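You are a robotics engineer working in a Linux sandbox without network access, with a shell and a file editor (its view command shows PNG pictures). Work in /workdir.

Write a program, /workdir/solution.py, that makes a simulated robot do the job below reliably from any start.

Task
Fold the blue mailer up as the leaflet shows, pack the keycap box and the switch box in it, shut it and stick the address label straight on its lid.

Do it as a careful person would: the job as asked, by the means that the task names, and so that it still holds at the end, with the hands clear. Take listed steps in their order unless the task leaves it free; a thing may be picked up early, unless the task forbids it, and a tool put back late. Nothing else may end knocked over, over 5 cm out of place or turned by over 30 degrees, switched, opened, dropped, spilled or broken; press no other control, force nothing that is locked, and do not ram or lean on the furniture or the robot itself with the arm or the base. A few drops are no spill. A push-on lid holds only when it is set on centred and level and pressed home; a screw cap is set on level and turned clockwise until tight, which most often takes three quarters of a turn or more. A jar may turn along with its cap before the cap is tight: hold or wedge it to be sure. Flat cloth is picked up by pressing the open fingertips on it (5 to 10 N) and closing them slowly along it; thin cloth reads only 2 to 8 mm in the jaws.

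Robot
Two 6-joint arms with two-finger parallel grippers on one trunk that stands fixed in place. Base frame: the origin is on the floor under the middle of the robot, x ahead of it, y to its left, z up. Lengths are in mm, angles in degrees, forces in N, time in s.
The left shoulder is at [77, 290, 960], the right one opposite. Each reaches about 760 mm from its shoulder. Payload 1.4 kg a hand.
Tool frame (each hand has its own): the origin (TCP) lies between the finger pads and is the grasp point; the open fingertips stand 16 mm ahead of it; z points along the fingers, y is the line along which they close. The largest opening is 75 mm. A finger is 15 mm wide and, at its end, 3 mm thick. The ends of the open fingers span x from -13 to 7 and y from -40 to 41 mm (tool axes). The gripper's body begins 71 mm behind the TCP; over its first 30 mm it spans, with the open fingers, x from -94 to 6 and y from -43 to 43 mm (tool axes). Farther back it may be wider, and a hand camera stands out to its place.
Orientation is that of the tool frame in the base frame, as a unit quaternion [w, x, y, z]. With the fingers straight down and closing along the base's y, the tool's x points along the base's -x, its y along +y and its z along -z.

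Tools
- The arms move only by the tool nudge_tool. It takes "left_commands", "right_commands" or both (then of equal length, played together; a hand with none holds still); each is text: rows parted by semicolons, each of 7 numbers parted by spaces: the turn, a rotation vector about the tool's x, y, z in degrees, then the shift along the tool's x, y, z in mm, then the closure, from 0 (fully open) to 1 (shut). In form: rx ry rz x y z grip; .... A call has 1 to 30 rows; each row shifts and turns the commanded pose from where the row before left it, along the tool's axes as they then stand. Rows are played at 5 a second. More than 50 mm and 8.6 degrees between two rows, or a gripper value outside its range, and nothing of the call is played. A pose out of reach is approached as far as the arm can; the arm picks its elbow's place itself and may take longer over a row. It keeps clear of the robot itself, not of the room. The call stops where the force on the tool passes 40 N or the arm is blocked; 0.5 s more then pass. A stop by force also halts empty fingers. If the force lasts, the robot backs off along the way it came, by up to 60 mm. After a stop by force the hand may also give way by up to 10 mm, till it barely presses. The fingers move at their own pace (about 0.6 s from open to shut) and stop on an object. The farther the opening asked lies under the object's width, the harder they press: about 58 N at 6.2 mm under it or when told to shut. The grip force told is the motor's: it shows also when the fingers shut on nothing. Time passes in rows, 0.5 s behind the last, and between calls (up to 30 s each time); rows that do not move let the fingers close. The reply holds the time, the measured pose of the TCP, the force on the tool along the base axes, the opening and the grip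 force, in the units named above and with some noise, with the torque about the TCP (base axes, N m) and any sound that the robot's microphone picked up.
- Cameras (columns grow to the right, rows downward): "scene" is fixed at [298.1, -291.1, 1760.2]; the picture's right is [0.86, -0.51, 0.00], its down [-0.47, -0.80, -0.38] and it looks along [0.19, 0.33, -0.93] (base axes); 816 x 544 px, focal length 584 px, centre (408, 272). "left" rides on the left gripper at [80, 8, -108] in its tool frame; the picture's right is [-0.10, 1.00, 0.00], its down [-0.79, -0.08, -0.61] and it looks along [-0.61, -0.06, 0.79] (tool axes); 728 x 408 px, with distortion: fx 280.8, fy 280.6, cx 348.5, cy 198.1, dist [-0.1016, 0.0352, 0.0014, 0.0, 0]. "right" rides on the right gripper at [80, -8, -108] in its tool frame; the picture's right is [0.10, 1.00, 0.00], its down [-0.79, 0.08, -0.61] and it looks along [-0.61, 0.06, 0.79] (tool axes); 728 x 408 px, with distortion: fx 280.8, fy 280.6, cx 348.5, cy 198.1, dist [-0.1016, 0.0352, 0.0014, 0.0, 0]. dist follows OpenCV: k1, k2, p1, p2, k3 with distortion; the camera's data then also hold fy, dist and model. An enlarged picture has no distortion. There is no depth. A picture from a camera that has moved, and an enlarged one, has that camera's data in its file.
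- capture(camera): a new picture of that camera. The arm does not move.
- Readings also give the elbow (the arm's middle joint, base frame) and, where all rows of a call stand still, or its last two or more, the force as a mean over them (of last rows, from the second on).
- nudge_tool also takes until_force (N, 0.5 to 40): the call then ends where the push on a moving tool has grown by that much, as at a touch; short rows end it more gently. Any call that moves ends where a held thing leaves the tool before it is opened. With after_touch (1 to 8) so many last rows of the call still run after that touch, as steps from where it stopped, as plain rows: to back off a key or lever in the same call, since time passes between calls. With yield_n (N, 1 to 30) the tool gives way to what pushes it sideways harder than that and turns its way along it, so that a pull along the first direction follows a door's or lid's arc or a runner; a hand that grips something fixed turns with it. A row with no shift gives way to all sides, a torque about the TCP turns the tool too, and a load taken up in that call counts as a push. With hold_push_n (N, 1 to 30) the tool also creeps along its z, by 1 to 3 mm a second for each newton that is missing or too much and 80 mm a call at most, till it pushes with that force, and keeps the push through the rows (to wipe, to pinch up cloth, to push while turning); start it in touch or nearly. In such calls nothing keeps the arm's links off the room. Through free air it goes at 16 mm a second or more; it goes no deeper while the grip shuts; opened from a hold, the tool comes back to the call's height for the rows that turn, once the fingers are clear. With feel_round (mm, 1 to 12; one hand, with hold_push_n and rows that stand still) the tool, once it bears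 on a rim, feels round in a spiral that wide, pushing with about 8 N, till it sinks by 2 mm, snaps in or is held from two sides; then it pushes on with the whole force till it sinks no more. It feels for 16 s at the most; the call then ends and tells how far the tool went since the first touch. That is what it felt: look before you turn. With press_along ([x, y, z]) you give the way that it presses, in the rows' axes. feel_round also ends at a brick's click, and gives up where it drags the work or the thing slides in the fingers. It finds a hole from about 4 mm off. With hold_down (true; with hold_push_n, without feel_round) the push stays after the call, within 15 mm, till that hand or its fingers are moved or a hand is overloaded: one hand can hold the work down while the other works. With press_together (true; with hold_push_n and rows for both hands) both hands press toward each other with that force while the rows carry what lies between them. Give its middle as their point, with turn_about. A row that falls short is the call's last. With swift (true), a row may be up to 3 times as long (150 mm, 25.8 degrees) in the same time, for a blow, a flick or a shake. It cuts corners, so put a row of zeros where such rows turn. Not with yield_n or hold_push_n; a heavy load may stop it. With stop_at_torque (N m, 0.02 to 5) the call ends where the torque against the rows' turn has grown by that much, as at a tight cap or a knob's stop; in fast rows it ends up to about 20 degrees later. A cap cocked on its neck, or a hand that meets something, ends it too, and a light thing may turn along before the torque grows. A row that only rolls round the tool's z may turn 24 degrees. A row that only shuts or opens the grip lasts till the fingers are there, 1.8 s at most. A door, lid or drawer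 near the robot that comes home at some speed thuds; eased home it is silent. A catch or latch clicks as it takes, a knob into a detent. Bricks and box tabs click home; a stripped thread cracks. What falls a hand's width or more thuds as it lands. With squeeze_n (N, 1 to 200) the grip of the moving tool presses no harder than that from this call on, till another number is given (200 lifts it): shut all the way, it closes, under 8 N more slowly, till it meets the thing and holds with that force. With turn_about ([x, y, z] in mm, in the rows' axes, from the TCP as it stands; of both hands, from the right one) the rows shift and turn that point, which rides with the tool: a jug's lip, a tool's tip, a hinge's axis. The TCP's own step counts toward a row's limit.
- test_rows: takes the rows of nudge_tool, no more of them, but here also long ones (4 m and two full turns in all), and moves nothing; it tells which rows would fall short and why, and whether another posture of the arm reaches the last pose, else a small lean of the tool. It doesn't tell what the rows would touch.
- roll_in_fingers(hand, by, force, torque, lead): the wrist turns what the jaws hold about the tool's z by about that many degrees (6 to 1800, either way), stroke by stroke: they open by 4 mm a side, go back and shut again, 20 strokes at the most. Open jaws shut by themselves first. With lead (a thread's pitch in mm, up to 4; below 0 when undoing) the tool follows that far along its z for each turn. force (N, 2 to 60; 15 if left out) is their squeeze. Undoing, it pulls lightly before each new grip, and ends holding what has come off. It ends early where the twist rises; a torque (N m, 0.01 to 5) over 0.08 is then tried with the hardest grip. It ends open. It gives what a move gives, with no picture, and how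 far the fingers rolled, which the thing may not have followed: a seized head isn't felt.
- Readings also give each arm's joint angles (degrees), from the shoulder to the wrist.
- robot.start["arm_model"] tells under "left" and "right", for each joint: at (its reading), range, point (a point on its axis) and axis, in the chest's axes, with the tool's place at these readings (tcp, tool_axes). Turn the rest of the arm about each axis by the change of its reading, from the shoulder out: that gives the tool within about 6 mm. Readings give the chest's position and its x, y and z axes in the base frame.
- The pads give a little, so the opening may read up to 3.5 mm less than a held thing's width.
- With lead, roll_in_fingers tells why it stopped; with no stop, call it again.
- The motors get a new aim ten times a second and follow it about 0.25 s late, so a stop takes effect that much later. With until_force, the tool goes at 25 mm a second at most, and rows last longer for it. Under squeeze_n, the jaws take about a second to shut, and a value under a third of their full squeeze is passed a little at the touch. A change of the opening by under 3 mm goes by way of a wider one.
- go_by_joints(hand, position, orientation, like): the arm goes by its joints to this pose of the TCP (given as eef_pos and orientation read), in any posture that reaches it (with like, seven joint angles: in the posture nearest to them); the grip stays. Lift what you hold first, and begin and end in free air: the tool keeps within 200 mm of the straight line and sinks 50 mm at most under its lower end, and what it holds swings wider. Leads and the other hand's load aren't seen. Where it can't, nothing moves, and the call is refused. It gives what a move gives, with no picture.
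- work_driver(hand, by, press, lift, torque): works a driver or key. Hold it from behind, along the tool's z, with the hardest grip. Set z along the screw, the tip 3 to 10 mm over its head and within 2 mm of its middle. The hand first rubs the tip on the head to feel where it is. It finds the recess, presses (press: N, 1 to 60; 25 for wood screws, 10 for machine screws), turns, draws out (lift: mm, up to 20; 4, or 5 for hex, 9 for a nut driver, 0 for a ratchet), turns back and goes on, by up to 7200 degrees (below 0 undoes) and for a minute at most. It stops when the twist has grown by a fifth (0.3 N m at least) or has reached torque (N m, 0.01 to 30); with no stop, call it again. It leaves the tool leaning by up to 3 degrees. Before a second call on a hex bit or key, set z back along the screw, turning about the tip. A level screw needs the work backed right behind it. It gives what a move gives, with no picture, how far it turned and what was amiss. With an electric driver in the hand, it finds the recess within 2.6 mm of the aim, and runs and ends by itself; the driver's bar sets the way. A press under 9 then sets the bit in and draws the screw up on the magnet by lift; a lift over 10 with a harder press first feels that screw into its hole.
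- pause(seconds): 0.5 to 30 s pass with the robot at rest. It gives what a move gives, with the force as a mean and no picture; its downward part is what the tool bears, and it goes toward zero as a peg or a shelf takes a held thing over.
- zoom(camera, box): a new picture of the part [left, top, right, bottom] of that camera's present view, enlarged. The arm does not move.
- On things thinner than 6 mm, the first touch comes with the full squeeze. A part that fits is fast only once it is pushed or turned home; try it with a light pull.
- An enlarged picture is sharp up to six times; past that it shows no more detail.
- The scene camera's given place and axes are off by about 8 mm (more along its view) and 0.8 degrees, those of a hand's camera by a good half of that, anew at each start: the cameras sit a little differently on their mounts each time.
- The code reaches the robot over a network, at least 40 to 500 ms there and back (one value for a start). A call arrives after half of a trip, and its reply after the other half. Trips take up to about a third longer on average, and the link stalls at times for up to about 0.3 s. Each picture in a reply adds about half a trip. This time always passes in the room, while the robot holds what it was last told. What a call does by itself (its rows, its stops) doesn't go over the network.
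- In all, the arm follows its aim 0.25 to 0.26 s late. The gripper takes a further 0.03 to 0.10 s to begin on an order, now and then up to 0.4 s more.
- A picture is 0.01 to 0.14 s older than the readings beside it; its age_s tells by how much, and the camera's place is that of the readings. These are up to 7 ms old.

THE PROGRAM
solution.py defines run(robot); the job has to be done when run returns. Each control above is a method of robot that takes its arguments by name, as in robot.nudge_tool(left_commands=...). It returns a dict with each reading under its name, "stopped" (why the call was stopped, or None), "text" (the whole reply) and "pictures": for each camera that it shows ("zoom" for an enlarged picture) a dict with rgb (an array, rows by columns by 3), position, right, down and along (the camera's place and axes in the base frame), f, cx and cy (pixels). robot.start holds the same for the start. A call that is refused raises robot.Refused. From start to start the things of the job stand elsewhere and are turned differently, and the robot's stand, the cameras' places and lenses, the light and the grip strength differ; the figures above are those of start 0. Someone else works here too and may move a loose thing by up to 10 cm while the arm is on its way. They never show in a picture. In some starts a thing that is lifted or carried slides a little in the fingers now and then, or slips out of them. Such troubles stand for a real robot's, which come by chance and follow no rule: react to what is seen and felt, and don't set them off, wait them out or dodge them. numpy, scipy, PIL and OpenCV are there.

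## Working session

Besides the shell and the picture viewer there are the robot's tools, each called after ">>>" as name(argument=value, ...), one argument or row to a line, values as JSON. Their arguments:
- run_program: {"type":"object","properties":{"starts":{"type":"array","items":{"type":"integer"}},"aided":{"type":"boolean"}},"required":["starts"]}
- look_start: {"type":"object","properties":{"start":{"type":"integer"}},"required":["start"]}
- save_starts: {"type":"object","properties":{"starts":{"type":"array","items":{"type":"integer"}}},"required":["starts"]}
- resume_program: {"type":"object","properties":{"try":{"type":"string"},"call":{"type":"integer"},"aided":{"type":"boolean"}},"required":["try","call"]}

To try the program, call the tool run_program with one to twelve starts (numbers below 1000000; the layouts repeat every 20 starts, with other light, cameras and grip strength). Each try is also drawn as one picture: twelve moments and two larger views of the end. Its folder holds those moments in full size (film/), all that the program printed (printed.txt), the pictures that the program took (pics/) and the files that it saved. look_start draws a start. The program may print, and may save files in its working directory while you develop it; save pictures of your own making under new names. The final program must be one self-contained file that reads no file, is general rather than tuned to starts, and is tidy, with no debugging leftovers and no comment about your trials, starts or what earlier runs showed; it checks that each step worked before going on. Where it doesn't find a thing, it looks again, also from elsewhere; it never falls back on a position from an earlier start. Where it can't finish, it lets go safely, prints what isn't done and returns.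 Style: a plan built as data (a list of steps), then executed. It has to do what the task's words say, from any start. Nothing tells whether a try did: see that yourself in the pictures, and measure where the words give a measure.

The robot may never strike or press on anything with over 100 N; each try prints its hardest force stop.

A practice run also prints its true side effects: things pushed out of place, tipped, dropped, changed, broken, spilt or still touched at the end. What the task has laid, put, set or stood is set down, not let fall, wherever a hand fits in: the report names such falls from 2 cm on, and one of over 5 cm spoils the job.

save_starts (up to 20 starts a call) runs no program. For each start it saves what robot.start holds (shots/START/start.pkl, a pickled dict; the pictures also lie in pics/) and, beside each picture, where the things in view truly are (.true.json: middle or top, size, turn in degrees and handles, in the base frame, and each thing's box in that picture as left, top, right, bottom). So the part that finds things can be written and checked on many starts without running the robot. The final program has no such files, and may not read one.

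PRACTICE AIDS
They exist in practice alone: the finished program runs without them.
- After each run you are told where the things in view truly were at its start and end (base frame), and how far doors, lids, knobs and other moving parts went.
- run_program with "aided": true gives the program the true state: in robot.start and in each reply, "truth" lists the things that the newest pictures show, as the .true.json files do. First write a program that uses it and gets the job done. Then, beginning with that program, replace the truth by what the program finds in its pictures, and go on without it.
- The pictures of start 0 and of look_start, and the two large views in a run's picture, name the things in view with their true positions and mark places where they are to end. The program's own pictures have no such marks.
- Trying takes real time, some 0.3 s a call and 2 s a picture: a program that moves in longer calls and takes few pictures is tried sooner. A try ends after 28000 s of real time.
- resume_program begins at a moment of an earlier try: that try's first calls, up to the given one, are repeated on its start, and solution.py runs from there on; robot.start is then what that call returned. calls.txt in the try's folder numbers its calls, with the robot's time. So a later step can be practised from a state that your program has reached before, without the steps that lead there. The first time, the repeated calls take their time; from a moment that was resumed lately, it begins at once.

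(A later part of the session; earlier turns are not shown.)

```bash
cd /workdir; head -c 29000 src/job.py
```

```text
# ---------------------------------------------------------------- the steps

WALL_ANGLES = np.arange(0, 100, 2.0)


def box_block(name, top):
    size = BOXES[name][0]
    return Block(top @ pose(p=(0, 0, -size[2] / 2)), size)


def feeder_block(label):
    return Block(label @ pose(p=(0, LABEL_TO_FEEDER, -FEEDER[2] / 2)), FEEDER)


def while_held(side, aims, hold):
    """The work of making a stroke while the other hand has a hold."""
    return [(side, aims, hold.aim), (hold.side, hold.way, None)]


class Job(Bench):
    """The steps of the job. Each raises Trouble unless it has seen, heard or felt that it worked."""

    cramped = False

    def attempt(self, name, step, arguments, again=False):
        """Try a step once; gives whether it worked."""
        try:
            if again:
                self.recover()
            step(self, *arguments)
        except (Trouble, self.robot.Refused) as trouble:
            self.cramped = isinstance(trouble, NoRoom)
            print(f"Could not {name}: {trouble}.")
            return False
        self.doubts = [{}]
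        return True

    def recover(self):
        """Get ready to try a step again."""
        self.belief.loosen("mailer", (10, 10, 4))
        if "clutter" in self.things and not self.locate():
            raise Trouble("the mailer can't be made out")
        self.doubts = [{}]
        if self.cramped:
            self.clear_boxes(150)

    def find_blank(self):
        for side in SIGN:
            self.reset(side, self.parking[side])
        view = self.picture("scene")
        T, _ = find_mailer(view, self.camera(view), standing(WORKSPACE), {}, 320, np.arange(-180, 180, 4))
        self.belief.expect("mailer", site_of(T), (8, 8, 3))
        if not self.look("scene"):
            raise Trouble("the flat mailer isn't in sight")
        self.survey(view)

    def survey(self, view=None):
        """Find what else stands on the table."""
        view = view or self.picture("scene")
        camera, known = self.camera(view), [apply(self.belief.mailer(), EDGES[name][0]) for name in PANELS]
        for name, (size, _) in BOXES.items():
            top, match = find_box(view, camera, standing(WORKSPACE, size[2]), name, 450)
            if match > 0.6:
                self.things[name] = box_block(name, top)
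                known.append(apply(top, cuboid(size)))
        label, match = find_label(view, camera, standing(WORKSPACE, FEEDER[2]), 420, np.arange(-180, 180, 6), True)
        if match > 0.72:
            self.things.update(feeder=feeder_block(label), label=Block(label, (*LABEL, 10)))
            known += [apply(label, cuboid(FEEDER) + (0, LABEL_TO_FEEDER, 0)), apply(label, rectangle(*LABEL))]
        self.things["clutter"] = Clutter(view, camera, known)

    def find_things(self):
        """Survey the table anew, search for what is hidden, and slide boxes off the blank."""
        self.survey()
        for name in BOXES:
            if name not in self.things:
                self.sight_box(name)
        if "label" not in self.things:
            self.sight_label()
        for _ in range(2):
            self.clear_boxes(8)

    def sight_fingertips(self, side):
        """Hold the open fingertips over the blank till the hand's camera sees them plainly."""
        for y, lean, azimuth in itertools.product((50, 0), (-8, 8, 22), (90, 60, 120, 20)):
            sight = 60 * np.tan(np.radians(31 + lean))
            aim = hand(side, (sight * sin(azimuth), y - sight * cos(azimuth), 60), (azimuth, 0, lean), JAWS)
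            if self.margin(side, [aim], self.belief.mailer()) > 10:
                self.reach(side, [aim])
                if self.see_fingertips(side):
                    return
                self.look(side)
                self.belief.loosen(side + " mount", (1, 1, 1, 0.1, 0.1, 0.1))
        raise Trouble(f"the {side} hand's camera doesn't see the fingertips")

    def calibrate(self, side):
        """Look at the blank from several sides, to learn where the hand truly is."""
        self.sight_fingertips(side)
        stances = itertools.product((-60, -15, 30, 75, 120), (-28, 0, 30), (-8, 15, 42))
        poses = np.array([self.belief.mailer() @ hand(side, (0, 60, 0), stance).back(100).T for stance in stances])
        joints, room = inverse(side, poses)[0], self.margin(side, [Aim(np.eye(4), JAWS)], poses)
        novelty = np.where(np.minimum(room, clearance(arm_balls(side, joints, JAWS), [TABLE]) - 15) > 12, 1000.0, -1)
        looks = int(self.look(side))
        for _ in range(10):
            novelty = np.minimum(novelty, np.linalg.norm((joints - self.arms[side].q) * (1, 1, 1, 1, 1.5, 0.4), axis=1))
            self.reach(side, [Aim(np.eye(4), JAWS)], poses[novelty.argmax()])
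            looks += self.look(side)
            if looks > 5:
                return self.park(side)
        raise Trouble(f"the {side} hand's camera didn't see enough")

    def handles(self):
        """The holds by which the mailer can be moved as it now is: grips if there is room for one, else fingertips pressed on it."""
        grips = [wall_hold(side) for side in SIGN if self.angle("front") > 60]
        grips += [lid_hold(side, lean, self.belief.angles()) for side in SIGN for lean in LID_LEANS if self.angle("back") > 62]
        if self.angle("lid") > 75:
            return [top_hold(side) for side in SIGN]
        if any(self.angle("back") > 30 or self.margin(grip.side, grip.way, self.belief.mailer()) > 0 for grip in grips):
            return grips
        return [floor_hold(side) for side in SIGN]

    def rate(self, work, *choices, dragged=False):
        """The best score that a site has for some work, and the arguments, one of each choice, that give it."""
        best, chosen = -40.0, None
        for arguments in itertools.product(*choices):
            site = self.site_for(work(*arguments), dragged, best + 1)
            if site:
                best, chosen = site.score, arguments
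        return best, chosen

    def choose(self, work, *choices):
        """The arguments with which some work is best done; earlier ones count for more."""
        _, chosen = self.rate(work, *choices, dragged=not any(self.exits.values()) and self.handles()[0].force > 0)
        if chosen is None:
            raise NoRoom
        return chosen

    def bring(self, work, hold=None):
        """Move the mailer to where there is room for some work, and take a hold on it there."""
        work = work + ([(hold.side, hold.way, None)] if hold else [])
        now, handles = self.belief.mailer(), self.handles()
        site = self.site_for(work, handles[0].force > 0)
        if not site:
            raise NoRoom
        carries = hold and any(np.allclose(hold.aim.T, handle.aim.T) for handle in handles) and self.margin(hold.side, hold.way, now) > 3
        if not carries and not np.allclose(site.place, site_of(now)):
            handle = max(handles, key=lambda handle: min(self.margin(handle.side, handle.way, np.array([now, standing(site.place)])).min(), 16))
            self.take_hold(handle)
            self.carry(handle.side, work + [(handle.side, handle.way, None)])
            self.leave(handle.side)
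        if hold:
            self.take_hold(hold)
        if carries:
            self.carry(hold.side, work)

    def bend_flap(self, flap, enough, tilts):
        """Nip a flap between its edge and its crease and lever it up, a little higher each time."""
        def work(tilt, x, side):
            return [(side, nip_landing(side, flap, x)[::3] + [nip(side, flap, x, tilt)], None)]

        manners = itertools.cycle(((-3, 22), (-1.5, 14), (-3, 12), (-4.5, 22), (-1.5, 30), (0, 20)))
        slant, squeeze = next(manners)
        for count in range(20):
            before = self.angle(flap)
            if before >= enough:
                return
            if not count or self.site_for(work(tilt, x, side), stay=True).room < LEAST_ROOM:
                tilt, x, side = self.choose(work, tilts, (25, -25), SIGN)
                self.bring(work(tilt, x, side))
                self.approach(side, nip_landing(side, flap, x))
            landing, levering = nip_landing(side, flap, x, slant), nip_levering(side, flap, x, slant, tilt)
            self.reach(side, landing + levering[::5])
            self.exits[side] = [(0, 0, 0), (0, 0, 55)]
            self.stroke(side, landing, 100)
            opening = min(self.pinch(side, levering, squeeze) + 10, JAWS)
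            self.stroke(side, [levering[-1].but(3 * Z, opening), levering[-1].but(15 * Z, opening), landing[0]], 150)
            self.exits[side] = []
            self.belief.loosen(flap, 10)
            self.inspect(side, {flap: WALL_ANGLES})
            if self.angle(flap) < before + 3:
                slant, squeeze = next(manners)
        raise Trouble("the flap doesn't stay up")

    def raise_front(self):
        """Push the front wall in as far as it goes, so that it springs back to upright."""
        def work(stance, lean, side):
            return while_held(side, front_push(side, lean, now)[::2], braced_hold(OTHER[side], stance))

        now = self.angle("front")
        stance, lean, side = self.choose(work, ((15, 48, 5), (0, 36, -5)), (16, 28), SIGN)
        way = front_push(side, lean, now)
        self.bring(work(stance, lean, side), braced_hold(OTHER[side], stance))
        self.approach(side, way)
        self.doubts = [{"front": angle} for angle in (20, 40, 60, 80)]
        self.belief.expect("front", 82, 6)
        self.stroke(side, way[:-4], 50)
        for aim in way[-4:]:
            self.stroke(side, [aim], 50)
        self.wait(6)
        self.stroke(side, [way[-5].but(-4 * Y), way[-5].but((0, -20, 45))], 300)
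        self.leave(OTHER[side])
        self.confirm(side, ["front"], 75, 96, "the front wall leans out")

    def lead_lid(self, first, last, seconds):
        """Lead the lid by its tuck flap along a part of its arc, keep it there and come back with it."""
        def work(stance, lean, side, first=first, last=last):
            return while_held(side, lid_arc(side, lean)[last:first:-2], flap_hold(OTHER[side], stance))

        def gripping(side):
            return [(side, tuck_hold(side, self.belief.angles()).way, None)]

        choices = ((0, 32, 22), (0, 32, -5)), (3, 18)
        side = next((side for side, arm in self.arms.items() if self.exits[side] and not arm.aim.force.any()), None)
        if not side:
            side = max(SIGN, key=lambda side: self.rate(gripping, [side])[0] + self.rate(work, *choices, [side], [4], [11])[0])
            self.bring([], tuck_hold(side, self.belief.angles()))
        stance, lean, _ = self.choose(work, *choices, [side])
        arc = lid_arc(side, lean)
        self.carry(side, work(stance, lean, side))
        self.take_hold(flap_hold(OTHER[side], stance))
        self.doubts = [{"back": back, "lid": 4, "tuck": tuck} for back in (0, 20, 40, 60, 80) for tuck in (10, 50)]
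        self.stroke(side, arc[first:last + 1], 100)
        self.wait(seconds)
        self.stroke(side, [aim.but() for aim in arc[last - 1:last // 2:-1]], 150)
        return side

    def lift_lid(self):
        """Bend the back wall till the lid stays clear of the table."""
        side = self.lead_lid(0, 7, 2)
        for crease, angle, spread in (("back", 58, 5), ("lid", 3, 4), ("tuck", 47, 5)):
            self.belief.expect(crease, angle, spread)
        self.park(OTHER[side])

    def raise_back(self):
        """Lead the lid over to the front as far as it goes, so that the back wall springs back to upright."""
        side = self.lead_lid(4, 11, 9)
        self.exits[side] = [(0, 0, 0), (0, -22, 55)]
        self.leave(side)
        for crease, angle, spread in (("back", 80, 5), ("lid", 6, 4), ("tuck", 12, 10)):
            self.belief.expect(crease, angle, spread)
        self.leave(OTHER[side])
        self.peer(side, apply(self.belief.mailer(), (0, 0, 70)))
        self.confirm(side, ["back"], 74, 96, "the back wall leans out")

    def fold_ears(self, side):
        """Sweep the ears of one side in, while the other hand holds the front wall upright."""
        other = OTHER[side]
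        held = wall_grip(other, 88).but(force=(0, 0, -4))
        sweeps = {"front": ear_sweep(side, "front", 88), "back": ear_sweep(side, "back", self.angle("back"))}
        self.bring([(side, sweeps["front"] + sweeps["back"], held)], wall_hold(other))
        self.stroke(other, [held])
        self.belief.expect("front", 88, 2)
        for wall, sweep in sweeps.items():
            ear = f"{side} {wall} ear"
            if self.angle(ear) < 82:
                self.approach(side, sweep)
                self.stroke(side, sweep)
                self.wait(4)
                self.stroke(side, [aim.but() for aim in sweep[-2:3:-1]] + [sweep[4].but(mirrored(side, (30, 0, 50)))], 150)
                self.belief.expect(ear, 90, 8)
                self.belief.loosen("mailer", (2, 2, 1.5))
        self.leave(other)
        self.belief.expect("front", 81, 2)
        self.belief.expect("back", 68, 5)
        self.peer(other, apply(self.belief.mailer(), mirrored(side, (30, 0, 50))))
        self.confirm(other, [f"{side} {wall} ear" for wall in sweeps], 80, 120, "an ear sprang back")

    def press_home(self, side):
        """Squeeze a rolled side flat and slide the jaws down it, till its tab is heard to click."""
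        clicks = self.clicks
        for count in range(4):
            if count:
                self.pinch(side, [side_grip(side, 11)] * 6, 60)
                self.stroke(side, [side_grip(side, 11, 14), side_grip(side, 26, 14)])
            self.pinch(side, [side_grip(side, 21)] * 6, 60)
            self.pinch(side, [side_grip(side, 21)] * 2, 7)
            self.stroke(side, [side_grip(side, height, 0, force) for height, force in ((15, 3), (10, 8), (9, 13), (9, 13), (9, 13))], 40)
            if self.clicks > clicks:
                return True
        return False

    def fold_side(self, side):
        """Tip the mailer by its lid, get under a side's flap, roll it over the ears and push it home."""
        def upright(lean):
            return lid_grip(other, lean, 89, 11).but(force=(0, 0, -0.5))

        def held(lean):
            return lid_grip(other, lean, self.angle("back"), self.angle("lid"))

        def work(lean):
            return [(side, under + roll[::2] + [side_grip(side, 9)], upright(lean)),
                    (other, [held(lean).placed(side_lifted(side)), upright(lean)] + lid_hold(other, lean, self.belief.angles()).way, None)]

        other, creases = OTHER[side], [f"{side} {part}" for part in ("outer", "top", "inner")]
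        flat, roll = bool(self.angle(side + " outer") < 20), flap_roll(side, self.angle(side + " inner") > 25)
        under = under_flap(side) if flat else [roll[0].back(40)]
        lean, = self.choose(work, LID_LEANS)
        self.bring(work(lean), lid_hold(other, lean, self.belief.angles()))
        self.reach(side, under)
        if flat:
            self.stroke(other, [held(lean).placed(side_lifted(side))])
            self.stroke(side, under)
            self.stroke(other, [held(lean)])
            self.stroke(side, roll[:3])
        self.stroke(other, [upright(lean)])
        self.doubts = [dict(zip(creases, angles)) for angles in ((3, 1, 1), (45, 2, 2), (53, 47, 57), (90, 81, 99))]
        self.stroke(side, roll[3 * flat:], 60)
        self.exits[side] = [(0, 0, 4), (0, -25, 70)]
        if not self.press_home(side):
            raise Trouble("the side's tab didn't click home")
        self.doubts = [{}]
        for crease, angle in zip(creases + ["back", side + " front ear", side + " back ear"], (90, 81, 99, 89, 90, 90)):
            self.belief.expect(crease, angle, 1)
        self.leave(side)
        self.stroke(other, [held(lean)])
        self.leave(other)
        self.inspect(side)

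    def views_of_table(self):
        """Pictures of the table, each with the site that it looks at: first the scene camera's, then the hands'."""
        self.unshade(apply(standing(WORKSPACE), np.mgrid[-350:351:50, -250:251:50, 0:1].reshape(3, -1).T), 0.05)
        yield self.picture("scene"), WORKSPACE
        for (x, y), side in itertools.product(((500, 220), (300, 220), (450, 0)), SIGN):
            if self.peer(side, (x, y * SIGN[side], TABLE_Z), 200):
                yield self.picture(side), (x, y * SIGN[side], -90)

    def sight_box(self, name):
        for view, site in self.views_of_table():
            top, match = find_box(view, self.camera(view), standing(site, BOXES[name][0][2]), name, 450)
            if match > 0.6:
                self.things[name] = box_block(name, top)
                return
        raise Trouble(f"the {name} isn't in sight")

    def approach_box(self, name, side, aim, frame):
        """Reach an aim over a box and see from there where the box is."""
        self.reach(side, [aim.but(opening=70)], frame)
        view = self.picture(side)
        top, match = find_box(view, self.camera(view), standing(site_of(frame), BOXES[name][0][2]), name, 130)
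        if match < 0.55 or np.abs(wrap(site_of(top) - site_of(frame))).max() > 20:
            raise Trouble(f"the {name} isn't where it was")
        self.things[name], self.arms[side].frame = box_block(name, top), standing(site_of(top))

    def slide_box(self, name, worth):
        """Drag a box under the fingertips, to the site that is worth most among those to which the way is clear."""
        def free(sites):
            points = apply(standing(sites, 12), rim)
            return np.min([block.distance(points).min(-1) for block in blocks] + [self.support(points)], 0)

        now, blocks = site_of(self.things[name].T), self.blocks(but=name)
        rim = np.mgrid[-1:2, -2:3, 0:1].reshape(3, -1).T * np.divide(BOXES[name][0], (2, 4, 1))
        sites = now + np.mgrid[-160:161:20, -160:161:20, 0:1].reshape(3, -1).T
        sites = sites[np.min([free(now + share * (sites - now)) for share in np.linspace(0.1, 1, 7)], 0) > min(free(now) - 1, 12)]
        values = worth(sites) - np.linalg.norm(sites - now, axis=1) / 20
        stances = itertools.product(range(-90, 181, 30), (0, -20, 20), (0, -20, 20, 40))
        holds = [box_press(side, stance, y) for stance in stances for side in SIGN for y in (0, -15, 15)]
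        rooms = np.array([min(self.margin(hold.side, hold.way, standing(now), blocks=blocks), 14) + hold.aim.T[2, 3] / 8 for hold in holds])
        best = np.argsort(-rooms)[:24:2]
        rooms = np.array([np.minimum(self.margin(holds[i].side, holds[i].way, standing(sites), blocks=blocks), rooms[i] - 4) for i in best])
        row, column = np.unravel_index((np.minimum(rooms, 5 * rooms) + values).argmax(), rooms.shape)
        hold, shift = holds[best[row]], sites[column] - now
        if rooms[row, column] < 3 * LEAST_ROOM:
            raise Trouble(f"the {name} can't be reached")
        if shift.any():
            self.approach_box(name, hold.side, hold.way[0], standing(now))
            self.close_on(hold)
            self.drag(hold.side, now, now + shift)
            self.things[name].T[:3, 3] += shift
            self.leave(hold.side)
            self.sight_box(name)

    def clear_boxes(self, distance):
        """Slide those boxes out of the mailer's way that lie within a distance of it."""
        def away(sites):
            card = np.concatenate([self.card(), apply(standing(USUAL_SITE), card_points({}))])
            return cdist(sites[:, :2], card[:, :2]).min(1).clip(max=140) / 4

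        for name in BOXES:
            if name in self.things and not self.is_packed(name) and self.things[name].distance(self.card()).min() < distance:
                self.slide_box(name, away)
                self.inspect("scene")

    def is_packed(self, name):
        corners = apply(inv(self.belief.mailer()) @ self.things[name].T, rectangle(*BOXES[name][0][:2]))
        return (np.abs(corners[:, :2]) < (79, 56)).all()

    def pick_box(self, name, side, frame, lean):
        size, aim, arm = BOXES[name][0], box_grip(side, lean, 70), self.arms[side]
        self.approach_box(name, side, aim.but(45 * Z), frame)
        self.stroke(side, [aim.but(30 * Z), aim], 100)
        self.settle(side)
        if abs(self.pinch(side, [aim.but(opening=0)] * 6, 16) - size[0]) > 4:
            self.stroke(side, [aim, aim.but(45 * Z)], 200)
            raise Trouble(f"the {name} isn't between the jaws")
        arm.load, arm.origin = Block(inv(arm.aim.T) @ self.things.pop(name).T, size).balls(), arm.aim
        self.stroke(side, [aim.but(35 * Z, 0)])

    def put_box(self, name, side, way):
        arm = self.arms[side]
        self.approach(side, way)
        if arm.opening < BOXES[name][0][0] - 5:
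            arm.load = NO_LOAD
            raise Trouble(f"the {name} slipped out")
        self.stroke(side, way)
        self.release(side, arm.frame[:3, :3] @ (0, -15, 80))
        self.belief.loosen("mailer", (6, 6, 3))

    def pack(self, name, half):
        """Lay a box in one half of the mailer."""
        def rooms(sites):
            return np.array([self.margin(side, [box_grip(side, lean, 70).but(z * Z) for z in (0, 45)], standing(sites + turn * Z), blocks=blocks)
                             for side, turn, lean in grips])

        size, grips = BOXES[name][0], list(itertools.product((half, OTHER[half]), (0, 180), (33, 27, 40)))
        self.sight_box(name)
        if self.is_packed(name):
            del self.things[name]
            return
        blocks = self.blocks(but=name)
        for _ in range(3):
            if rooms(site_of(self.things[name].T)).max() < 8:
                self.slide_box(name, lambda sites: rooms(sites).max(0).clip(max=25))
        room = rooms(site_of(self.things[name].T)).clip(max=15)
        if room.max() < 0:
            raise Trouble(f"the {name} can't be gripped")
        side, turn, lean = grips[room.argmax()]
        way = box_lowering(side, lean, size, half)
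        if self.margin(side, way, self.belief.mailer()) < 4:
            self.bring([(side, way, None)])
            return self.pack(name, half)
        self.pick_box(name, side, standing(site_of(self.things[name].T) + turn * Z), lean)
        self.put_box(name, side, way)
        self.peer(side, apply(self.belief.mailer(), (0, 0, 50)))
        self.inspect(side)
        view = self.picture(side)
        top, match = find_box(view, self.camera(view), self.belief.mailer() @ pose(p=(0, 0, size[2] + CARD / 2)), name, 40)
        self.things[name] = box_block(name, top)
        if match < 0.5 or not self.is_packed(name):
            raise Trouble(f"the {name} doesn't lie in the mailer")
        del self.things[name]

    def fold_wing(self, side, lean):
        """Sweep a wing round with one finger and pinch it to the lid."""
        sweep, shut = wing_sweep(side, lean), wing_grip(side, lean)
        self.approach(side, sweep)
        self.stroke(side, sweep, 70)
        self.exits[side] = [(0, -9, 0), mirrored(side, (50, -9, 15))]
        self.pinch(side, [sweep[-1].toward(shut, share) for share in (0.2, 0.4, 0.6, 0.8, 1, 1, 1)], 20)
        self.belief.expect(side + " wing", 170, 5)

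    def shut(self):
        """Fold the wings and the tuck flap in, and lead the lid down with the flap bent till it is inside the front wall."""
        def work(lean, other_lean, side):
            held, leaning = lid_grip(side, lean, 90), wing_grip(OTHER[side], other_lean, 20)
            return [(OTHER[side], wing_sweep(OTHER[side], other_lean)[::2] + [leaning], held),
                    (side, wing_sweep(side, lean)[::2] + tuck_sweep(side, 20), leaning), (side, lid_closing(side), None)]

        lean, other_lean, side = self.choose(work, LID_LEANS, LID_LEANS, SIGN)
        other, sweep = OTHER[side], tuck_sweep(side, 20)
        self.bring(work(lean, other_lean, side), lid_hold(side, lean, self.belief.angles()))
        self.fold_wing(other, other_lean)
        self.fold_wing(side, lean)
        self.wait(2)
        self.leave(side)
        self.belief.expect(side + " wing", 97, 5)
        self.stroke(other, [wing_grip(other, other_lean, 20)])
        self.belief.expect("lid", 18, 3)
        self.belief.loosen("mailer", (4, 4, 2))
        self.look("scene")
        self.reach(side, sweep)
        self.stroke(side, sweep, 70)
        self.exits[side] = [(0, 0, 0), (0, 0, 60)]
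        self.leave(other)
        self.belief.expect(other + " wing", 100, 5)
        self.belief.expect("tuck", 113, 5)
        self.park(other)
        self.stroke(side, lid_closing(side), 60)
        self.wait(5)
        self.leave(side)
        for crease, angle, spread in (("lid", 90, 6), ("tuck", 88, 0.1), ("left wing", 95, 0.1), ("right wing", 95, 0.1)):
            self.belief.expect(crease, angle, spread)
        self.belief.loosen("mailer", (12, 12, 4))
        self.unshade(self.card())
        self.look("scene")
        if self.angle("lid") + self.angle("back") < 176:
            raise Trouble("the lid isn't shut")

    def sight_label(self):
        for view, site in self.views_of_table():
            label, match = find_label(view, self.camera(view), standing(site, FEEDER[2]), 420, np.arange(-180, 180, 6), True)
            if match > 0.72:
                self.things.update(feeder=feeder_block(label), label=Block(label, (*LABEL, 10)))
                return
        raise Trouble("the label isn't in sight")

    def pick_label(self, side, stance):
        """Scoop the label's free end up with the lower finger, pinch it and peel it off the feeder."""
        scoop = label_scoop(side, stance)
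        self.reach(side, scoop, self.things["label"].T)
        view = self.picture(side)
        self.arms[side].frame, match = find_label(view, self.camera(view), self.things["label"].T, 20, np.arange(-12, 13, 4))
        if match < 0.55:
            raise Trouble("the label isn't where it was")
        self.stroke(side, scoop[1:3], 60)
        self.settle(side)
        self.stroke(side, scoop[3:], 40)
        self.pinch(side, [label_grip(side, stance, -25, z, opening) for z, opening in ((4, 20), (6, 14), (7, 9), (8, 4), (9, 0), (9, 0), (9, 0))], 20)
        self.stroke(side, [label_grip(side, stance, -20, 35), label_grip(side, stance, -25, 75)], 40)
        if self.arms[side].opening < 0.2:
            raise Trouble("the label isn't between the jaws")
        del self.things["label"]

    def stick_label(self):
        """Lay the label on the lid, pin it there while the jaws let go, and press it on."""
        def presses(side):
            return [top_hold(side, LABEL_PLACE[0], LABEL_PLACE[1] + y, 34, 6) for y in (26, 0, -26)]

        def work(pin, grip):
            side, _, lean = grip
            laying, other = label_laying(side, lean), OTHER[side]
            return [(side, laying + [laying[-1].but((0, -40, 0))], None), (other, label_hold(other, pin).way, laying[-1])]

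        def room(grip):
            side, tilt, lean = grip
            blocks = [thing for name, thing in self.things.items() if name not in ("label", "feeder")]
            return self.margin(side, label_scoop(side, (90, tilt, lean)), self.things["label"].T, blocks=blocks)

        self.sight_label()
        grips = itertools.product(SIGN, (-58, -52, -45), range(-30, 41, 10))
        grips = sorted(grips, key=lambda grip: abs(grip[2] - 10) / 8 + grip[1] / 3 - min(room(grip), 12))
        pin, grip = self.choose(work, ((110, 0, 40), (90, 15, 40), (130, 10, 35)), [grip for grip in grips[:5] if room(grip) > LEAST_ROOM])
        side, tilt, lean = grip
        other, laying = OTHER[side], label_laying(side, lean)
        self.bring(work(pin, grip))
        self.pick_label(side, (90, tilt, lean))
        self.reach(side, laying)
        self.stroke(side, laying, 40)
        self.exits[side] = [(0, 0, 0), (0, -9, -5), (0, -31, 0), (0, -40, 35)]
        self.take_hold(label_hold(other, pin))
        self.stroke(side, [laying[-1].but(opening=10)], 40)
        self.park(side)
        self.leave(other)
        for pair in zip(presses(other), presses(side)):
            self.take_hold(max(pair, key=lambda press: min(self.margin(press.side, press.way, self.belief.mailer()), 6)))
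        self.let_go()


PLAN = [
    ("find the mailer", Job.find_blank, ()),
    ("calibrate the left arm", Job.calibrate, ("left",)),
    ("calibrate the right arm", Job.calibrate, ("right",)),
    ("find the boxes and the label", Job.find_things, ()),
    ("bend the front wall's edge up", Job.bend_flap, ("front", 11, (22, 18))),
    ("raise the front wall", Job.raise_front, ()),
    ("stand the tuck flap up", Job.bend_flap, ("tuck", 48, (40, 30))),
    ("lift the lid", Job.lift_lid, ()),
    ("raise the back wall", Job.raise_back, ()),
    ("fold the left ears in", Job.fold_ears, ("left",)),
    ("fold the right ears in", Job.fold_ears, ("right",)),
    ("fold the left side", Job.fold_side, ("left",)),
    ("fold the right side", Job.fold_side, ("right",)),
    ("pack the keycap box", Job.pack, ("keycap box", "left")),
    ("pa
```

```bash
cd /workdir; tail -c 700 src/job.py; cat src/bench.py src/strokes.py
```

```text
"fold the right side", Job.fold_side, ("right",)),
    ("pack the keycap box", Job.pack, ("keycap box", "left")),
    ("pack the switch box", Job.pack, ("switch box", "right")),
    ("shut the lid", Job.shut, ()),
    ("stick the label on", Job.stick_label, ()),
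]


TRIES = 4


def run(robot):
    job = Job(robot)
    for number, (name, step, arguments) in enumerate(PLAN):
        if not any(job.attempt(name, step, arguments, again=count > 0) for count in range(TRIES)):
            job.attempt("let go", Job.let_go, ())
            print("Not done: " + "; ".join(name for name, _, _ in PLAN[number:]) + ".")
            return
    print("Done: the mailer is folded, packed, shut and labelled.")


# ---------------------------------------------------------------- working at the table

Site = collections.namedtuple("Site", "place room score")
LEAST_ROOM = -3.0    # room is counted from a safe distance, so a little less than none will do
USUAL_SITE = np.array([380.0, 70, -90])
SITE_GRID = np.mgrid[-120:136:15, -180:181:15, -75:76:7.5].reshape(3, -1).T


def parking(side, eye):
    """The tool's pose, out of the way, at which an arm hides least of the table from an eye."""
    spots = np.mgrid[200:701:25, -330:371:25, 750:751].reshape(3, -1).T
    weights = np.exp(-((spots[:, :2] - (400, 40)) ** 2).sum(1) / 250 ** 2)
    postures = [np.array([-swing, 0, 92, 78, 90, 0.0]) for swing in range(20, 91, 10)]
    hidden = [weights @ shaded(eye, spots, shading_balls(side, q, JAWS)) / weights.sum() - q[0] / 5000 for q in postures]
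    return forward(side, postures[np.argmin(hidden)])[0]


class Bench(Body):
    """The robot at its table: it looks at the mailer, and moves in a thing's frame, clear of what stands there."""

    def __init__(self, robot):
        super().__init__(robot)
        self.things = {}
        self.doubts = [{}]    # the sets of angles, one of which holds if the present stroke fails
        self.exits = {side: [] for side in SIGN}
        self.parking = {side: parking(side, self.lenses["scene"].told[:3, 3]) for side in SIGN}

    def angle(self, crease):
        return self.belief.get(crease)[0]

    def card(self):
        return apply(self.belief.mailer(), card_points(self.belief.angles()))

    def blocks(self, but=None):
        return [thing for name, thing in self.things.items() if name != but] + panel_blocks(self.belief.mailer(), self.belief.angles())

    def support(self, points):
        return self.things["clutter"].support(points).min(-1)

    # Planning

    def posture(self, side, aim, frame):
        """The room to an arm's limits at an aim, its balls, and its balls as the motors are told it."""
        q, room = inverse(side, inv(self.belief.base(side)) @ frame @ aim.T)
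        read = q - self.belief.bend(side, USUAL_TORQUE)
        led = read + yielding(side, q, frame[..., :3, :3] @ aim.force)
        return np.minimum(room, range_room(read)), arm_balls(side, q, aim.opening), arm_balls(side, led, aim.opening)

    def margin(self, side, aims, frame, partner=None, blocks=None):
        """How much room (mm or degrees) a stroke has to the arm's limits, the things, the table's edge and the other hand's aim.

        frame may be a stack of frames.
        """
        gaps = []
        for aim in aims:
            room, balls, led = self.posture(side, aim, frame)
            gaps += [room - 3, clearance(balls, TRUNK + (blocks or list(self.things.values()))) - 5, clearance(led, TRUNK) - 19]
            if aim.force[2] < -4:
                gaps.append(self.support(balls[..., :4, :3]))
            if partner:
                _, others, others_led = self.posture(OTHER[side], partner, frame)
                gaps += [arm_gap(led, others) - 20, arm_gap(led, others_led) - 4]
        return np.min(gaps, 0)

    def best_site(self, now, gaps, dragged, best, enough=16.0):
        """The site at which the least of some gaps (functions of sites) is widest, that gap and a score; near sites count for more."""
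        sites = np.r_[[now], USUAL_SITE + SITE_GRID + wrap(now - USUAL_SITE, 7.5) * Z]
        costs = sum(np.linalg.norm((sites - site) * (1, 1, 3), axis=1) / 50 for site in (now, USUAL_SITE))
        costs += dragged * 10 * np.abs(sites - now)[:, 2]
        costs[0] -= 3
        choice = None
        for batch in np.split(np.argsort(costs), [1, 50, 250, 1000, 3000]):
            least = np.full(len(batch), enough)
            for gap in gaps:
                if len(batch) and enough - costs[batch[0]] > best:
                    least = np.minimum(least, gap(sites[batch]))
                hopeful = (least - costs[batch] > best) & (least > LEAST_ROOM)
                batch, least = batch[hopeful], least[hopeful]
            if len(batch):
                i = np.argmax(least - costs[batch])
                best, choice = least[i] - costs[batch[i]], (sites[batch[i]], least[i])
        return choice and Site(*choice, best)

    def site_for(self, work, dragged=False, best=-40.0, stay=False):
        """The best site of the mailer for some strokes, and its score. Each is given as a hand, its aims and the other hand's aim.

        A mailer that is dragged under the fingertips hardly turns.
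        """
        now, card = self.belief.get("mailer"), card_points(self.belief.angles())

        def free(sites):
            gap = np.min([thing.distance(apply(standing(sites, 8), card)).min(-1) for thing in self.things.values()], 0)
            return np.minimum(gap, 4 * gap)

        def room(side, aim, partner):
            return lambda sites: self.margin(side, [aim], standing(sites), partner)

        slack = 18 - min(free(now), 10)
        gaps = [room(side, aim, None) for side, aims, _ in work for aim in aims[::-1]]
        gaps += [free, lambda sites: self.support(apply(standing(sites), rectangle(60, 50)))]
        gaps += [lambda sites, share=share: free(now + share * (sites - now)) + slack for share in (0.2, 0.4, 0.6, 0.8)]
        gaps += [room(side, aim, partner) for side, aims, partner in work if partner for aim in aims]
        return Site(now, min(gap(now[None])[0] for gap in gaps), 0) if stay else self.best_site(now, gaps, dragged, best)

    # Moving

    def reach(self, side, aims, frame=None):
        """Take a hand to the first aim of a stroke; the other hand makes room if it is free."""
        self.leave(side)
        arm, other = self.arms[side], OTHER[side]
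        arm.frame = self.belief.mailer() if frame is None else frame
        aims = [aim.placed(arm.frame) for aim in aims]
        if not self.exits[other] and clearance(np.array([self.balls(side, aim) for aim in aims]), [], self.balls(other)).min() < 30:
            self.park(other)
        self.travel(side, aims[0], self.blocks())

    def approach(self, side, aims):
        """Reach a stroke's first aim and see from there where the mailer is."""
        self.reach(side, aims)
        if not self.look(side) and self.belief.fit.wrong and not self.exits[OTHER[side]]:
            self.belief.loosen("mailer", (15, 15, 6))
            if not self.look(side):
                raise Trouble("the mailer isn't where it was")
        self.arms[side].frame = self.belief.mailer()

    def stroke(self, side, aims, speed=80.0):
        self.move(side, [aim.placed(self.arms[side].frame) for aim in aims], speed)

    def pinch(self, side, aims, force):
        """Play one row for each aim, with jaws that squeeze this hard; gives their opening."""
        aims = [aim.placed(self.arms[side].frame) for aim in aims]
        self.play(side, [(aim, self.belief.joints(side, aim.T)) for aim in aims], squeeze_n=force)
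        return self.arms[side].opening

    def take_hold(self, hold):
        self.approach(hold.side, hold.way)
        self.close_on(hold)

    def close_on(self, hold):
        side, aim = hold.side, hold.aim
        self.exits[side] = [(0, 0, 0), hold.outside]
        if hold.force:
            self.stroke(side, [hold.way[0], aim.but(8 * Z), aim.but(1.5 * Z), aim.but(1.5 * Z, force=-hold.force * Z), aim.but(1.5 * Z, force=hold.way[1].force)], 110)
            return
        self.stroke(side, hold.way, 100)
        self.settle(side)
        if not 1 < self.pinch(side, [aim.but(opening=opening) for opening in (24, 11, 0, 0, 0)], 50) < 6:
            raise Trouble(f"the {side} hand didn't get hold of the card")
        for crease, angle in hold.bends.items():
            self.belief.expect(crease, angle, 5)

    def leave(self, side):
        """Let go of the card, if a hand holds it."""
        arm, shifts, self.exits[side] = self.arms[side], self.exits[side], []
        if shifts:
            opening = 34.0 if arm.aim.opening < arm.opening - 0.7 else arm.aim.opening
            self.move(side, [arm.aim.but(arm.frame[:3, :3] @ shift, opening) for shift in shifts], 150)

    def withdraw(self, side):
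        """Let go, and draw a hand out from among the card, wherever a stroke has left it."""
        self.leave(side)
        aim = self.arms[side].aim
        ways = [aim.but()] + [aim.back(back).but(up * Z) for back, up in ((40, 10), (70, 10), (40, 50), (0, 80))]
        ways = [way for way in ways if inverse(side, way.T)[1] > 0 and clearance(self.balls(side, way), TRUNK, self.balls(OTHER[side])) > 0]
        if ways:
            self.move(side, [max(ways, key=lambda way: min(clearance(self.balls(side, way), self.blocks()), 10))], 120)

    def park(self, side):
        self.leave(side)
        if np.linalg.norm(self.arms[side].aim.T[:3, 3] - self.parking[side][:3, 3]) > 40:
            self.travel(side, Aim(self.parking[side], self.arms[side].aim.opening), self.blocks())

    def release(self, side, shift):
        """Open the jaws a little round a load that has been set down, and draw them away."""
        arm = self.arms[side]
        arm.load, opening = NO_LOAD, min(arm.opening + 10, JAWS)
        self.move(side, [arm.aim.but(), arm.aim.but(opening=opening), arm.aim.but(shift, opening)], 150)

    def let_go(self):
        """Put a load back where it came from, and take both hands off the work and out of the way."""
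        for side, arm in self.arms.items():
            self.withdraw(side)
            if len(arm.load):
                self.travel(side, arm.origin.but(35 * Z), self.blocks())
                self.move(side, [arm.origin], 80)
                self.release(side, 45 * Z)
        for side in SIGN:
            self.park(side)

    def drag(self, side, here, there):
        """Take what a hand grips or presses on over the table, from one site to another."""
        arm = self.arms[side]
        start, moves = arm.aim, [standing(site) @ inv(standing(here)) for site in np.linspace(here, there, 3)]
        pull = 0.55 * start.force[2] * unit((start.T - moves[-1] @ start.T)[:3, 3])
        self.move(side, [Aim(D @ start.T, start.opening, start.force + pull) for D in moves] + [start.placed(moves[-1])], 90)
        arm.frame = moves[-1] @ arm.frame

    def carry(self, side, work):
        """Take the mailer to a site for some work, with the hand that grips it or presses on it."""
        arm = self.arms[side]
        for count in range(4):
            now, start = self.belief.get("mailer"), arm.aim
            if count and self.site_for(work, stay=True).room > 6:
                return
            site = self.site_for(work + [(side, [start.placed(inv(self.belief.mailer()))], None)], start.force.any())
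            if not site:
                raise NoRoom
            if np.allclose(site.place, now):
                return
            if not self.exits[OTHER[side]]:
                self.park(OTHER[side])
            self.drag(side, now, site.place)
            doubt = 0.15 * (site.place - now) * start.force.any()
            self.belief.x[self.belief.index["mailer"]] = site.place - doubt
            self.belief.loosen("mailer", (8, 8, 4) + np.abs(doubt))
            if not self.look("scene") and start.force.any() and not self.search_near(80):
                raise Trouble("the mailer didn't come along")

    # Looking

    def look(self, name, scans=None, outcomes=({},)):
        """Bring the belief up to date from one picture. Gives whether the mailer and the creases in scans were seen.

        scans names creases and the angles that each may have; outcomes are whole sets of angles, of which one holds.
        """
        view = self.picture(name, self.card() if name == "scene" else None, 30)
        before = {side: self.belief.tool(side, arm.wanted) for side, arm in self.arms.items()}
        for crease in CREASES:
            self.belief.loosen(crease, 1.5 * (abs(self.angle(crease)) > 1))
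        trials = [self.belief.supposing(outcome) for outcome in outcomes]
        best = max(trials, key=lambda trial: (trial.see_mailer(view), trial.fit.found - trial.fit.clashes))
        self.belief.fit, seen = best.fit, best.fit.good
        if not seen:
            return False
        self.belief = best
        for crease, candidates in (scans or {}).items():
            angle = scan_crease(view, inv(self.camera(view)) @ best.mailer(), best.angles(), crease, candidates)
            if angle is None:
                seen = False
            elif abs(angle - self.angle(crease)) > 4:
                best.expect(crease, angle, 2)
        for side, arm in self.arms.items():
            change = best.tool(side, arm.wanted) @ inv(before[side])
            arm.aim, arm.frame = arm.aim.placed(change), change @ arm.frame
        return seen

    def peer(self, side, point, distance=110.0, skip=0):
        """Take a hand to where its camera has a good view of a point; False if it can't."""
        frame = pose(standing(WORKSPACE)[:3, :3], point)
        aims = [hand(side, (0, 0, 0), (azimuth, 0, lean), JAWS).back(distance) for lean in (5, 25, 45) for azimuth in (0, 45, 90)]
        aims = [aim for aim in aims if self.margin(side, [aim], frame) > 10 and clearance(self.balls(side, aim.placed(frame)), self.blocks()) > 15]
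        if len(aims) > skip:
            self.reach(side, [aims[skip]], frame)
        return len(aims) > skip

    def unshade(self, points, share=0.2):
        """Park the free arms that hide more than a share of some points from the scene camera."""
        for side, arm in self.arms.items():
            if not self.exits[side] and shaded(self.lenses["scene"].told[:3, 3], points, shading_balls(side, arm.q, arm.opening)).mean() > share:
                self.park(side)

    def inspect(self, side, scans=None, outcomes=({},)):
        """Look at the mailer with one camera after another, till it and the creases in scans are seen."""
        self.belief.loosen("mailer", (4, 4, 2))
        if self.look(side, scans, outcomes):
            return
        self.belief.loosen("mailer", (10, 10, 4))
        self.unshade(self.card())
        if self.look("scene", scans, outcomes):
            return
        self.locate()
        for side in SIGN:
            if self.peer(side, apply(self.belief.mailer(), (0, 0, 50))) and self.look(side, scans, outcomes):
                return
        raise Trouble("the mailer can't be made out")

    def confirm(self, side, creases, least, most, complaint):
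        """See that creases are folded at least so far; if they don't seem to be, a second look from elsewhere decides."""
        scans = {crease: np.arange(0, most + 1, 2.0) for crease in creases}
        for again in (False, True):
            if again:
                self.peer(side, apply(self.belief.mailer(), (0, 0, 50)))
                for crease in creases:
                    self.belief.loosen(crease, 5)
            self.inspect(side, scans)
            if min(map(self.angle, creases)) >= least:
                return
        raise Trouble(complaint)

    def locate(self):
        """Search for the mailer with both arms out of the way."""
        self.let_go()
        return self.search_near(130)

    def search_near(self, span):
        """Search the scene camera's picture for the mailer, round its last place."""
        belief = self.belief
        view = self.picture("scene", self.card(), span + 20)
        finds = [find_mailer(view, self.camera(view), belief.mailer(), {**belief.angles(), **doubt}, span, np.arange(-40, 41, 4)) for doubt in self.doubts]
        belief.expect("mailer", site_of(max(finds, key=lambda find: find[1])[0]), (8, 8, 3))
        for crease in CREASES:
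            belief.loosen(crease, 4 * (abs(self.angle(crease)) > 1))
        return self.look("scene", outcomes=self.doubts)


# ---------------------------------------------------------------- strokes, in the frame of the thing worked on
# They are written for the right hand and the mailer's right half; hand() mirrors them for the left ones.

LABEL_PLACE = (20.0, 2.0)
LID_TOP = 58.0
LID_LEANS = (57, -48)


def mirrored(side, v):
    return np.multiply(v, (-SIGN[side], 1, 1))


def hand(side, point, stance, opening=0.0, finger=0, force=(0, 0, 0)):
    """The aim that puts a fingertip (+1, -1, or 0 for the middle between them) on a point.

    stance: where the camera points (0 to the front, 90 outward), the tilt toward finger +1, the lean toward the camera.
    """
    azimuth, tilt, lean = stance
    camera, across, up = np.array([[sin(azimuth), -cos(azimuth), 0], [cos(azimuth), sin(azimuth), 0], [0, 0, 1]])
    tilted, closing = up * cos(tilt) + across * sin(tilt), across * cos(tilt) - up * sin(tilt)
    x, z = mirrored(side, [camera * cos(lean) - tilted * sin(lean), -tilted * cos(lean) - camera * sin(lean)])
    R = np.c_[x, np.cross(z, x), z]
    return Aim(pose(R, mirrored(side, point - closing * finger * opening / 2) - R @ TIP), opening, mirrored(side, force))


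def from_side(side, point, tilt, lean, opening=0.0, finger=0):
    """An aim with the hand leaning out to its side. Its camera is below the fingers or, with a lean below 0, above them."""
    s = np.sign(lean)
    return hand(side, point, (90 * s, tilt * s, lean), opening, finger * s)


def on(panel, u, v, angles, off=0.0):
    """Where a point of the flat blank comes to lie; off is its distance from the panel's middle, toward the outer face."""
    return apply(panel_poses(angles)[panel], (u, v, -off))


class Hold:
    """A way to hold the mailer: the hand comes to an aim from an offset, and presses with a force or else grips.

    bends: the angles that the grip gives to creases.
    """

    def __init__(self, side, aim, outside, force=0.0, brace=0.0, bends=()):
        self.side, self.aim, self.outside, self.force, self.bends = side, aim, mirrored(side, outside), force, dict(bends)
        self.way = [aim.but(self.outside), aim.but(force=(0, -brace, -force))]


def floor_hold(side):
    return Hold(side, hand(side, (10, 5, 1.5), (90, 0, 0), 70), (0, 0, 62), 6)


def braced_hold(side, stance):
    return Hold(side, hand(side, (60, 22, 2.5), stance), (0, 0, 50), 13, 3)


def flap_hold(side, stance):
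    return Hold(side, hand(side, (122, -6, 2.5), stance), (0, 0, 50), 12)


def wall_hold(side):
    return Hold(side, wall_grip(side, 86, 40), (25, -8, 50), bends={"front": 86})


def lid_hold(side, lean, angles):
    return Hold(side, lid_grip(side, lean, angles["back"], angles["lid"], 40), (75, 5, 30))


def tuck_hold(side, angles):
    upright = 90 - angles["back"] - angles["lid"]
    tilt = np.clip(upright - angles["tuck"], -35, 0)
    return Hold(side, hand(side, on("tuck", -25, 213, angles), (90, tilt, 3), 60), 62 * np.array([0, sin(tilt), cos(tilt)]),
                bends={"tuck": upright - tilt})


def top_hold(side, x=0.0, y=2.0, opening=70.0, force=8.0):
    return Hold(side, hand(side, mirrored(side, (x, y, LID_TOP - 1)), (0, 0, 10), opening), (0, 0, 28), force)


def nip(side, flap, x, tilt, opening=0.0, force=13.0):
    """One fingertip presses on the card behind a flap's crease, the other is beyond its edge; the hand tilts about the first."""
    inward, behind = {"front": (1, 12), "tuck": (-1, 14)}[flap]
    point = (x, PANELS[flap][1][1] + inward * behind, 1.5)
    return hand(side, point, (90, inward * tilt, 0), opening or 64, inward).but(opening=opening, force=-force * Z)


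def nip_landing(side, flap, x, slant=-3.0):
    down = nip(side, flap, x, slant, JAWS)
    return [down.but(z * Z) for z in (55, 6, 1)] + [down, down]


def nip_levering(side, flap, x, slant, tilt):
    return [nip(side, flap, x, t) for t in [slant] * 6 + list(np.linspace(slant + 3, tilt, 12)) + [tilt] * 4]


def front_push(side, lean, now):
    """One finger comes down before the front wall's raised edge and pushes it up and over."""
    def at_edge(angle, force=(0, 0, 0), gap=0.0, up=0.0):
        height = 56.6 * sin(angle) - min(56.6 * sin(now), 14)
        return hand(side, (-22, -50.5 - 56.6 * cos(angle) - gap, height + 5 * sin(lean) + up), (90, -9, lean), JAWS, -1, force)

    way = [at_edge(now, gap=10, up=45), at_edge(now, gap=10)] + [at_edge(now, (0, 3.5, 0))] * 2
    way += [at_edge(angle, (0, 4, 0.5)) for angle in np.linspace(now, max(now, 60), 4)]
    return way + [hand(side, on("front", -22, -96 - 5 * sin(lean), {"front": angle}, 1.5), (90, tilt, lean), opening, -1,
                       force * np.array([0, sin(angle - 20), cos(angle - 20)]))
                  for angle, tilt, opening, force in ((80, -9, 50, 4), (95, -9, 36, 4.5), (115, -15, 24, 4.5),
                                                      (135, -21, 24, 4.5), (155, -24, 24, 5.5))]


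def lid_arc(side, lean):
    """The jaws hold the tuck flap's foot and lead it round the back wall's crease, pulling the lid straight."""
    way = []
    for angle, tilt, pull in ((0, 18, 0), (10, 18, 0), (25, 18, 0), (45, 18, 0), (60, 18, 0.5), (75, 18, 0.5), (92, 18, 0.5),
                              (105, 18, 1), (120, 28, 1), (130, 33, 1.2), (140, 37, 1.5), (150, 40, 1.5)):
        outward, onward = np.array([[0, cos(angle), sin(angle)], [0, -sin(angle), cos(angle)]])
        point = (-25, 50.5 - 8 * sin(tilt), 8 * cos(tilt)) + 154.2 * outward
        way.append(hand(side, point, (90, -tilt, lean), force=(pull * outward + onward) * (angle > 0)))
    return way


def wall_grip(side, front, opening=0.0):
    return hand(side, on("front", 42, -80.5, {"front": front}), (90, front - 90, 30), opening)


def lid_grip(side, lean, back, lid=0.0, opening=0.0):
    return from_side(side, on("lid", 56, 160, {"back": back, "lid": lid}), 90 - back - lid, lean, opening)


def side_grip(side, height, opening=0.0, force=0.0):
    return hand(side, (76.5, 16, height), (0, 0, 47), opening, 0, (0, 0, -force))


def side_lifted(side):
    """The pose of the mailer that lifts the flap on one side."""
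    return pose(p=(0, 0, 3)) @ hinge((80.25 * SIGN[side], 0, 0), (0, SIGN[side], 0), 10)


def ear_sweep(side, wall, angle):
    """A fingertip's way round an ear's crease, from outside."""
    ear, way = f"right {wall} ear", []
    for turn in (-25, 0, 25, 50, 75, 100, 125, 158):
        share = max(turn, 0) / 158
        if wall == "back":
            v, angles, stance = 65, {wall: np.interp(turn, (0, 25, 125, 158), (angle, 82, 78, 66))}, (0, 48 + 10 * share, 30 + 5 * share)
        else:
            v, angles, stance = -65, {wall: angle}, (0, 48 + 4 * share, 20 - 8 * share)
        point, inward = (on(ear, 109, v, {**angles, ear: turn}, off) for off in (4, 3))
        way.append(hand(side, point, stance, force=1.2 * (turn > 0) * (inward - point)))
    return [way[0].but(mirrored(side, (35, 0, 30)))] + way


def under_flap(side):
    return [hand(side, apply(side_lifted("right"), (x, -5, z)), (0, 52, 20)) for x, z in ((222, -8), (215, -27), (178, -24), (178, -10))]


def flap_roll(side, bent=False):
    """One fingertip leads the flap up, over the ears and down inside, while the other comes to back the outer wall.

    A flap that has been rolled before stands half up and is bent over already.
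    """
    states = ((53, 95, 37, 54), (53, 100, 36, 50), (72, 100, 30, 47)) if bent else (
        (40, 0, 52, 0), (60, 0, 48, 0), (78, 0, 42, 0), (90, 0, 40, 10), (90, 25, 36, 30), (90, 50, 32, 42), (90, 75, 28, None))
    way = []
    for outer, over, tilt, span in states + ((90, 100, 24, None), (90, 125, 18, None), (90, 150, 10, None), (90, 170, 3, None)):
        top = min(0.7 * over, 90)
        point = on("right inner", 179, -8, {"right outer": outer, "right top": top, "right inner": over - top}, 2.5)
        span = (82.5 - point[0]) / cos(tilt) if span is None else span
        way.append(hand(side, point, (0, tilt, 15 + outer / 4), span, -1))
    return way + [side_grip(side, 21, 22).but(mirrored(side, (-4, 0, -3)))]


def wing_sweep(side, lean):
    way = [from_side(side, on("lid", u, 158, {"back": 90}, -ahead), 0, lean + 5, 48, -1)
           for u, ahead in ((102, -14), (102, 2), (97, 19), (85, 30), (70, 32), (56, 27), (48, 18))]
    return [way[0].but(mirrored(side, (35, 0, 10)))] + way


def wing_grip(side, lean, lid=0.0):
    return from_side(side, on("lid", 46, 158, {"back": 90, "lid": lid}, 2), -lid, lean + 5, 8, 1).but(opening=0)


def tuck_sweep(side, lid):
    way = [hand(side, on("tuck", 15, 241.7, {"back": 90, "lid": lid, "tuck": tuck}, 2.5), (90, 10 - lid + tuck / 5, 25), 56, -1)
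           for tuck in (-22, 15, 45, 75, 100, 113)]
    return [way[0].but((0, 0, 40))] + way + [over_tuck(side, lid, 113)]


def on_lid(side, lid, tilt, opening, force=0.0):
    return hand(side, on("lid", 15, 167.7, {"back": 90, "lid": lid}, 1.5), (90, tilt, 25), opening, 1, (0, 0, -force))


def over_tuck(side, lid, tuck):
    """One fingertip on the lid and the other on the tuck flap, which they keep bent."""
    angles = {"tuck": tuck}
    return on_lid(side, lid, 90 - lid - tuck / 2, np.linalg.norm(on("tuck", 0, 241.7, angles, 1.5) - on("lid", 0, 167.7, angles, 1.5)))


def lid_closing(side):
    return ([over_tuck(side, lid, 120) for lid in (35, 50, 60, 70)]
            + [on_lid(side, *state) for state in ((71, -20, 45), (74, 0, 55), (90, 10, 70), (92, 10, 70, 6))])


def box_press(side, stance, y):
    return Hold(side, hand(side, (0, y, 14.5), stance, 16), (0, 0, 35), 6)


def box_grip(side, lean, opening=0.0):
    return hand(side, (0, lean - 37, 6), (0, 0, lean), opening)


def box_lowering(side, lean, size, half):
    """The box comes in over the front wall, touches the upright lid, and goes down along it."""
    x, y = mirrored(half, 48 - np.divide(size, 2))[:2]
    place = box_grip(side, lean).but((x, y + 1, 2))
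    return [place.but((0, -15, 80)), place.but((0, 4, 68)), place.but((0, 0, 52)), place.but((0, 0, 4)), place.but(force=(0, 0, -4))]


def label_grip(side, stance, y, z, opening=0.0):
    """The lower fingertip at a point under the label's middle line."""
    return hand(side, (0, y, z), stance, opening, -1)


def label_scoop(side, stance):
    return [label_grip(side, stance, *state) for state in ((-50, 35, 40), (-54, -11, 40), (-25, -14, 40), (-25, 2, 26))]


def label_laying(side, lean):
    """The hanging label's far end touches the lid first; then the jaws swing down about it."""
    way = [label_grip(side, (90, -50, lean), LABEL[1] / 2 - 70 * cos(slope), LID_TOP + 1 + 70 * sin(slope)) for slope in np.linspace(45, 13, 4)]
    return [aim.but((*LABEL_PLACE, 0)) for aim in [way[0].but((0, 0, 25))] + way]


def label_hold(side, stance):
    return Hold(side, hand(side, (5, 12, LID_TOP - 0.5), stance, 22).but((*LABEL_PLACE, 0)), (10, 0, 30), 5)
```

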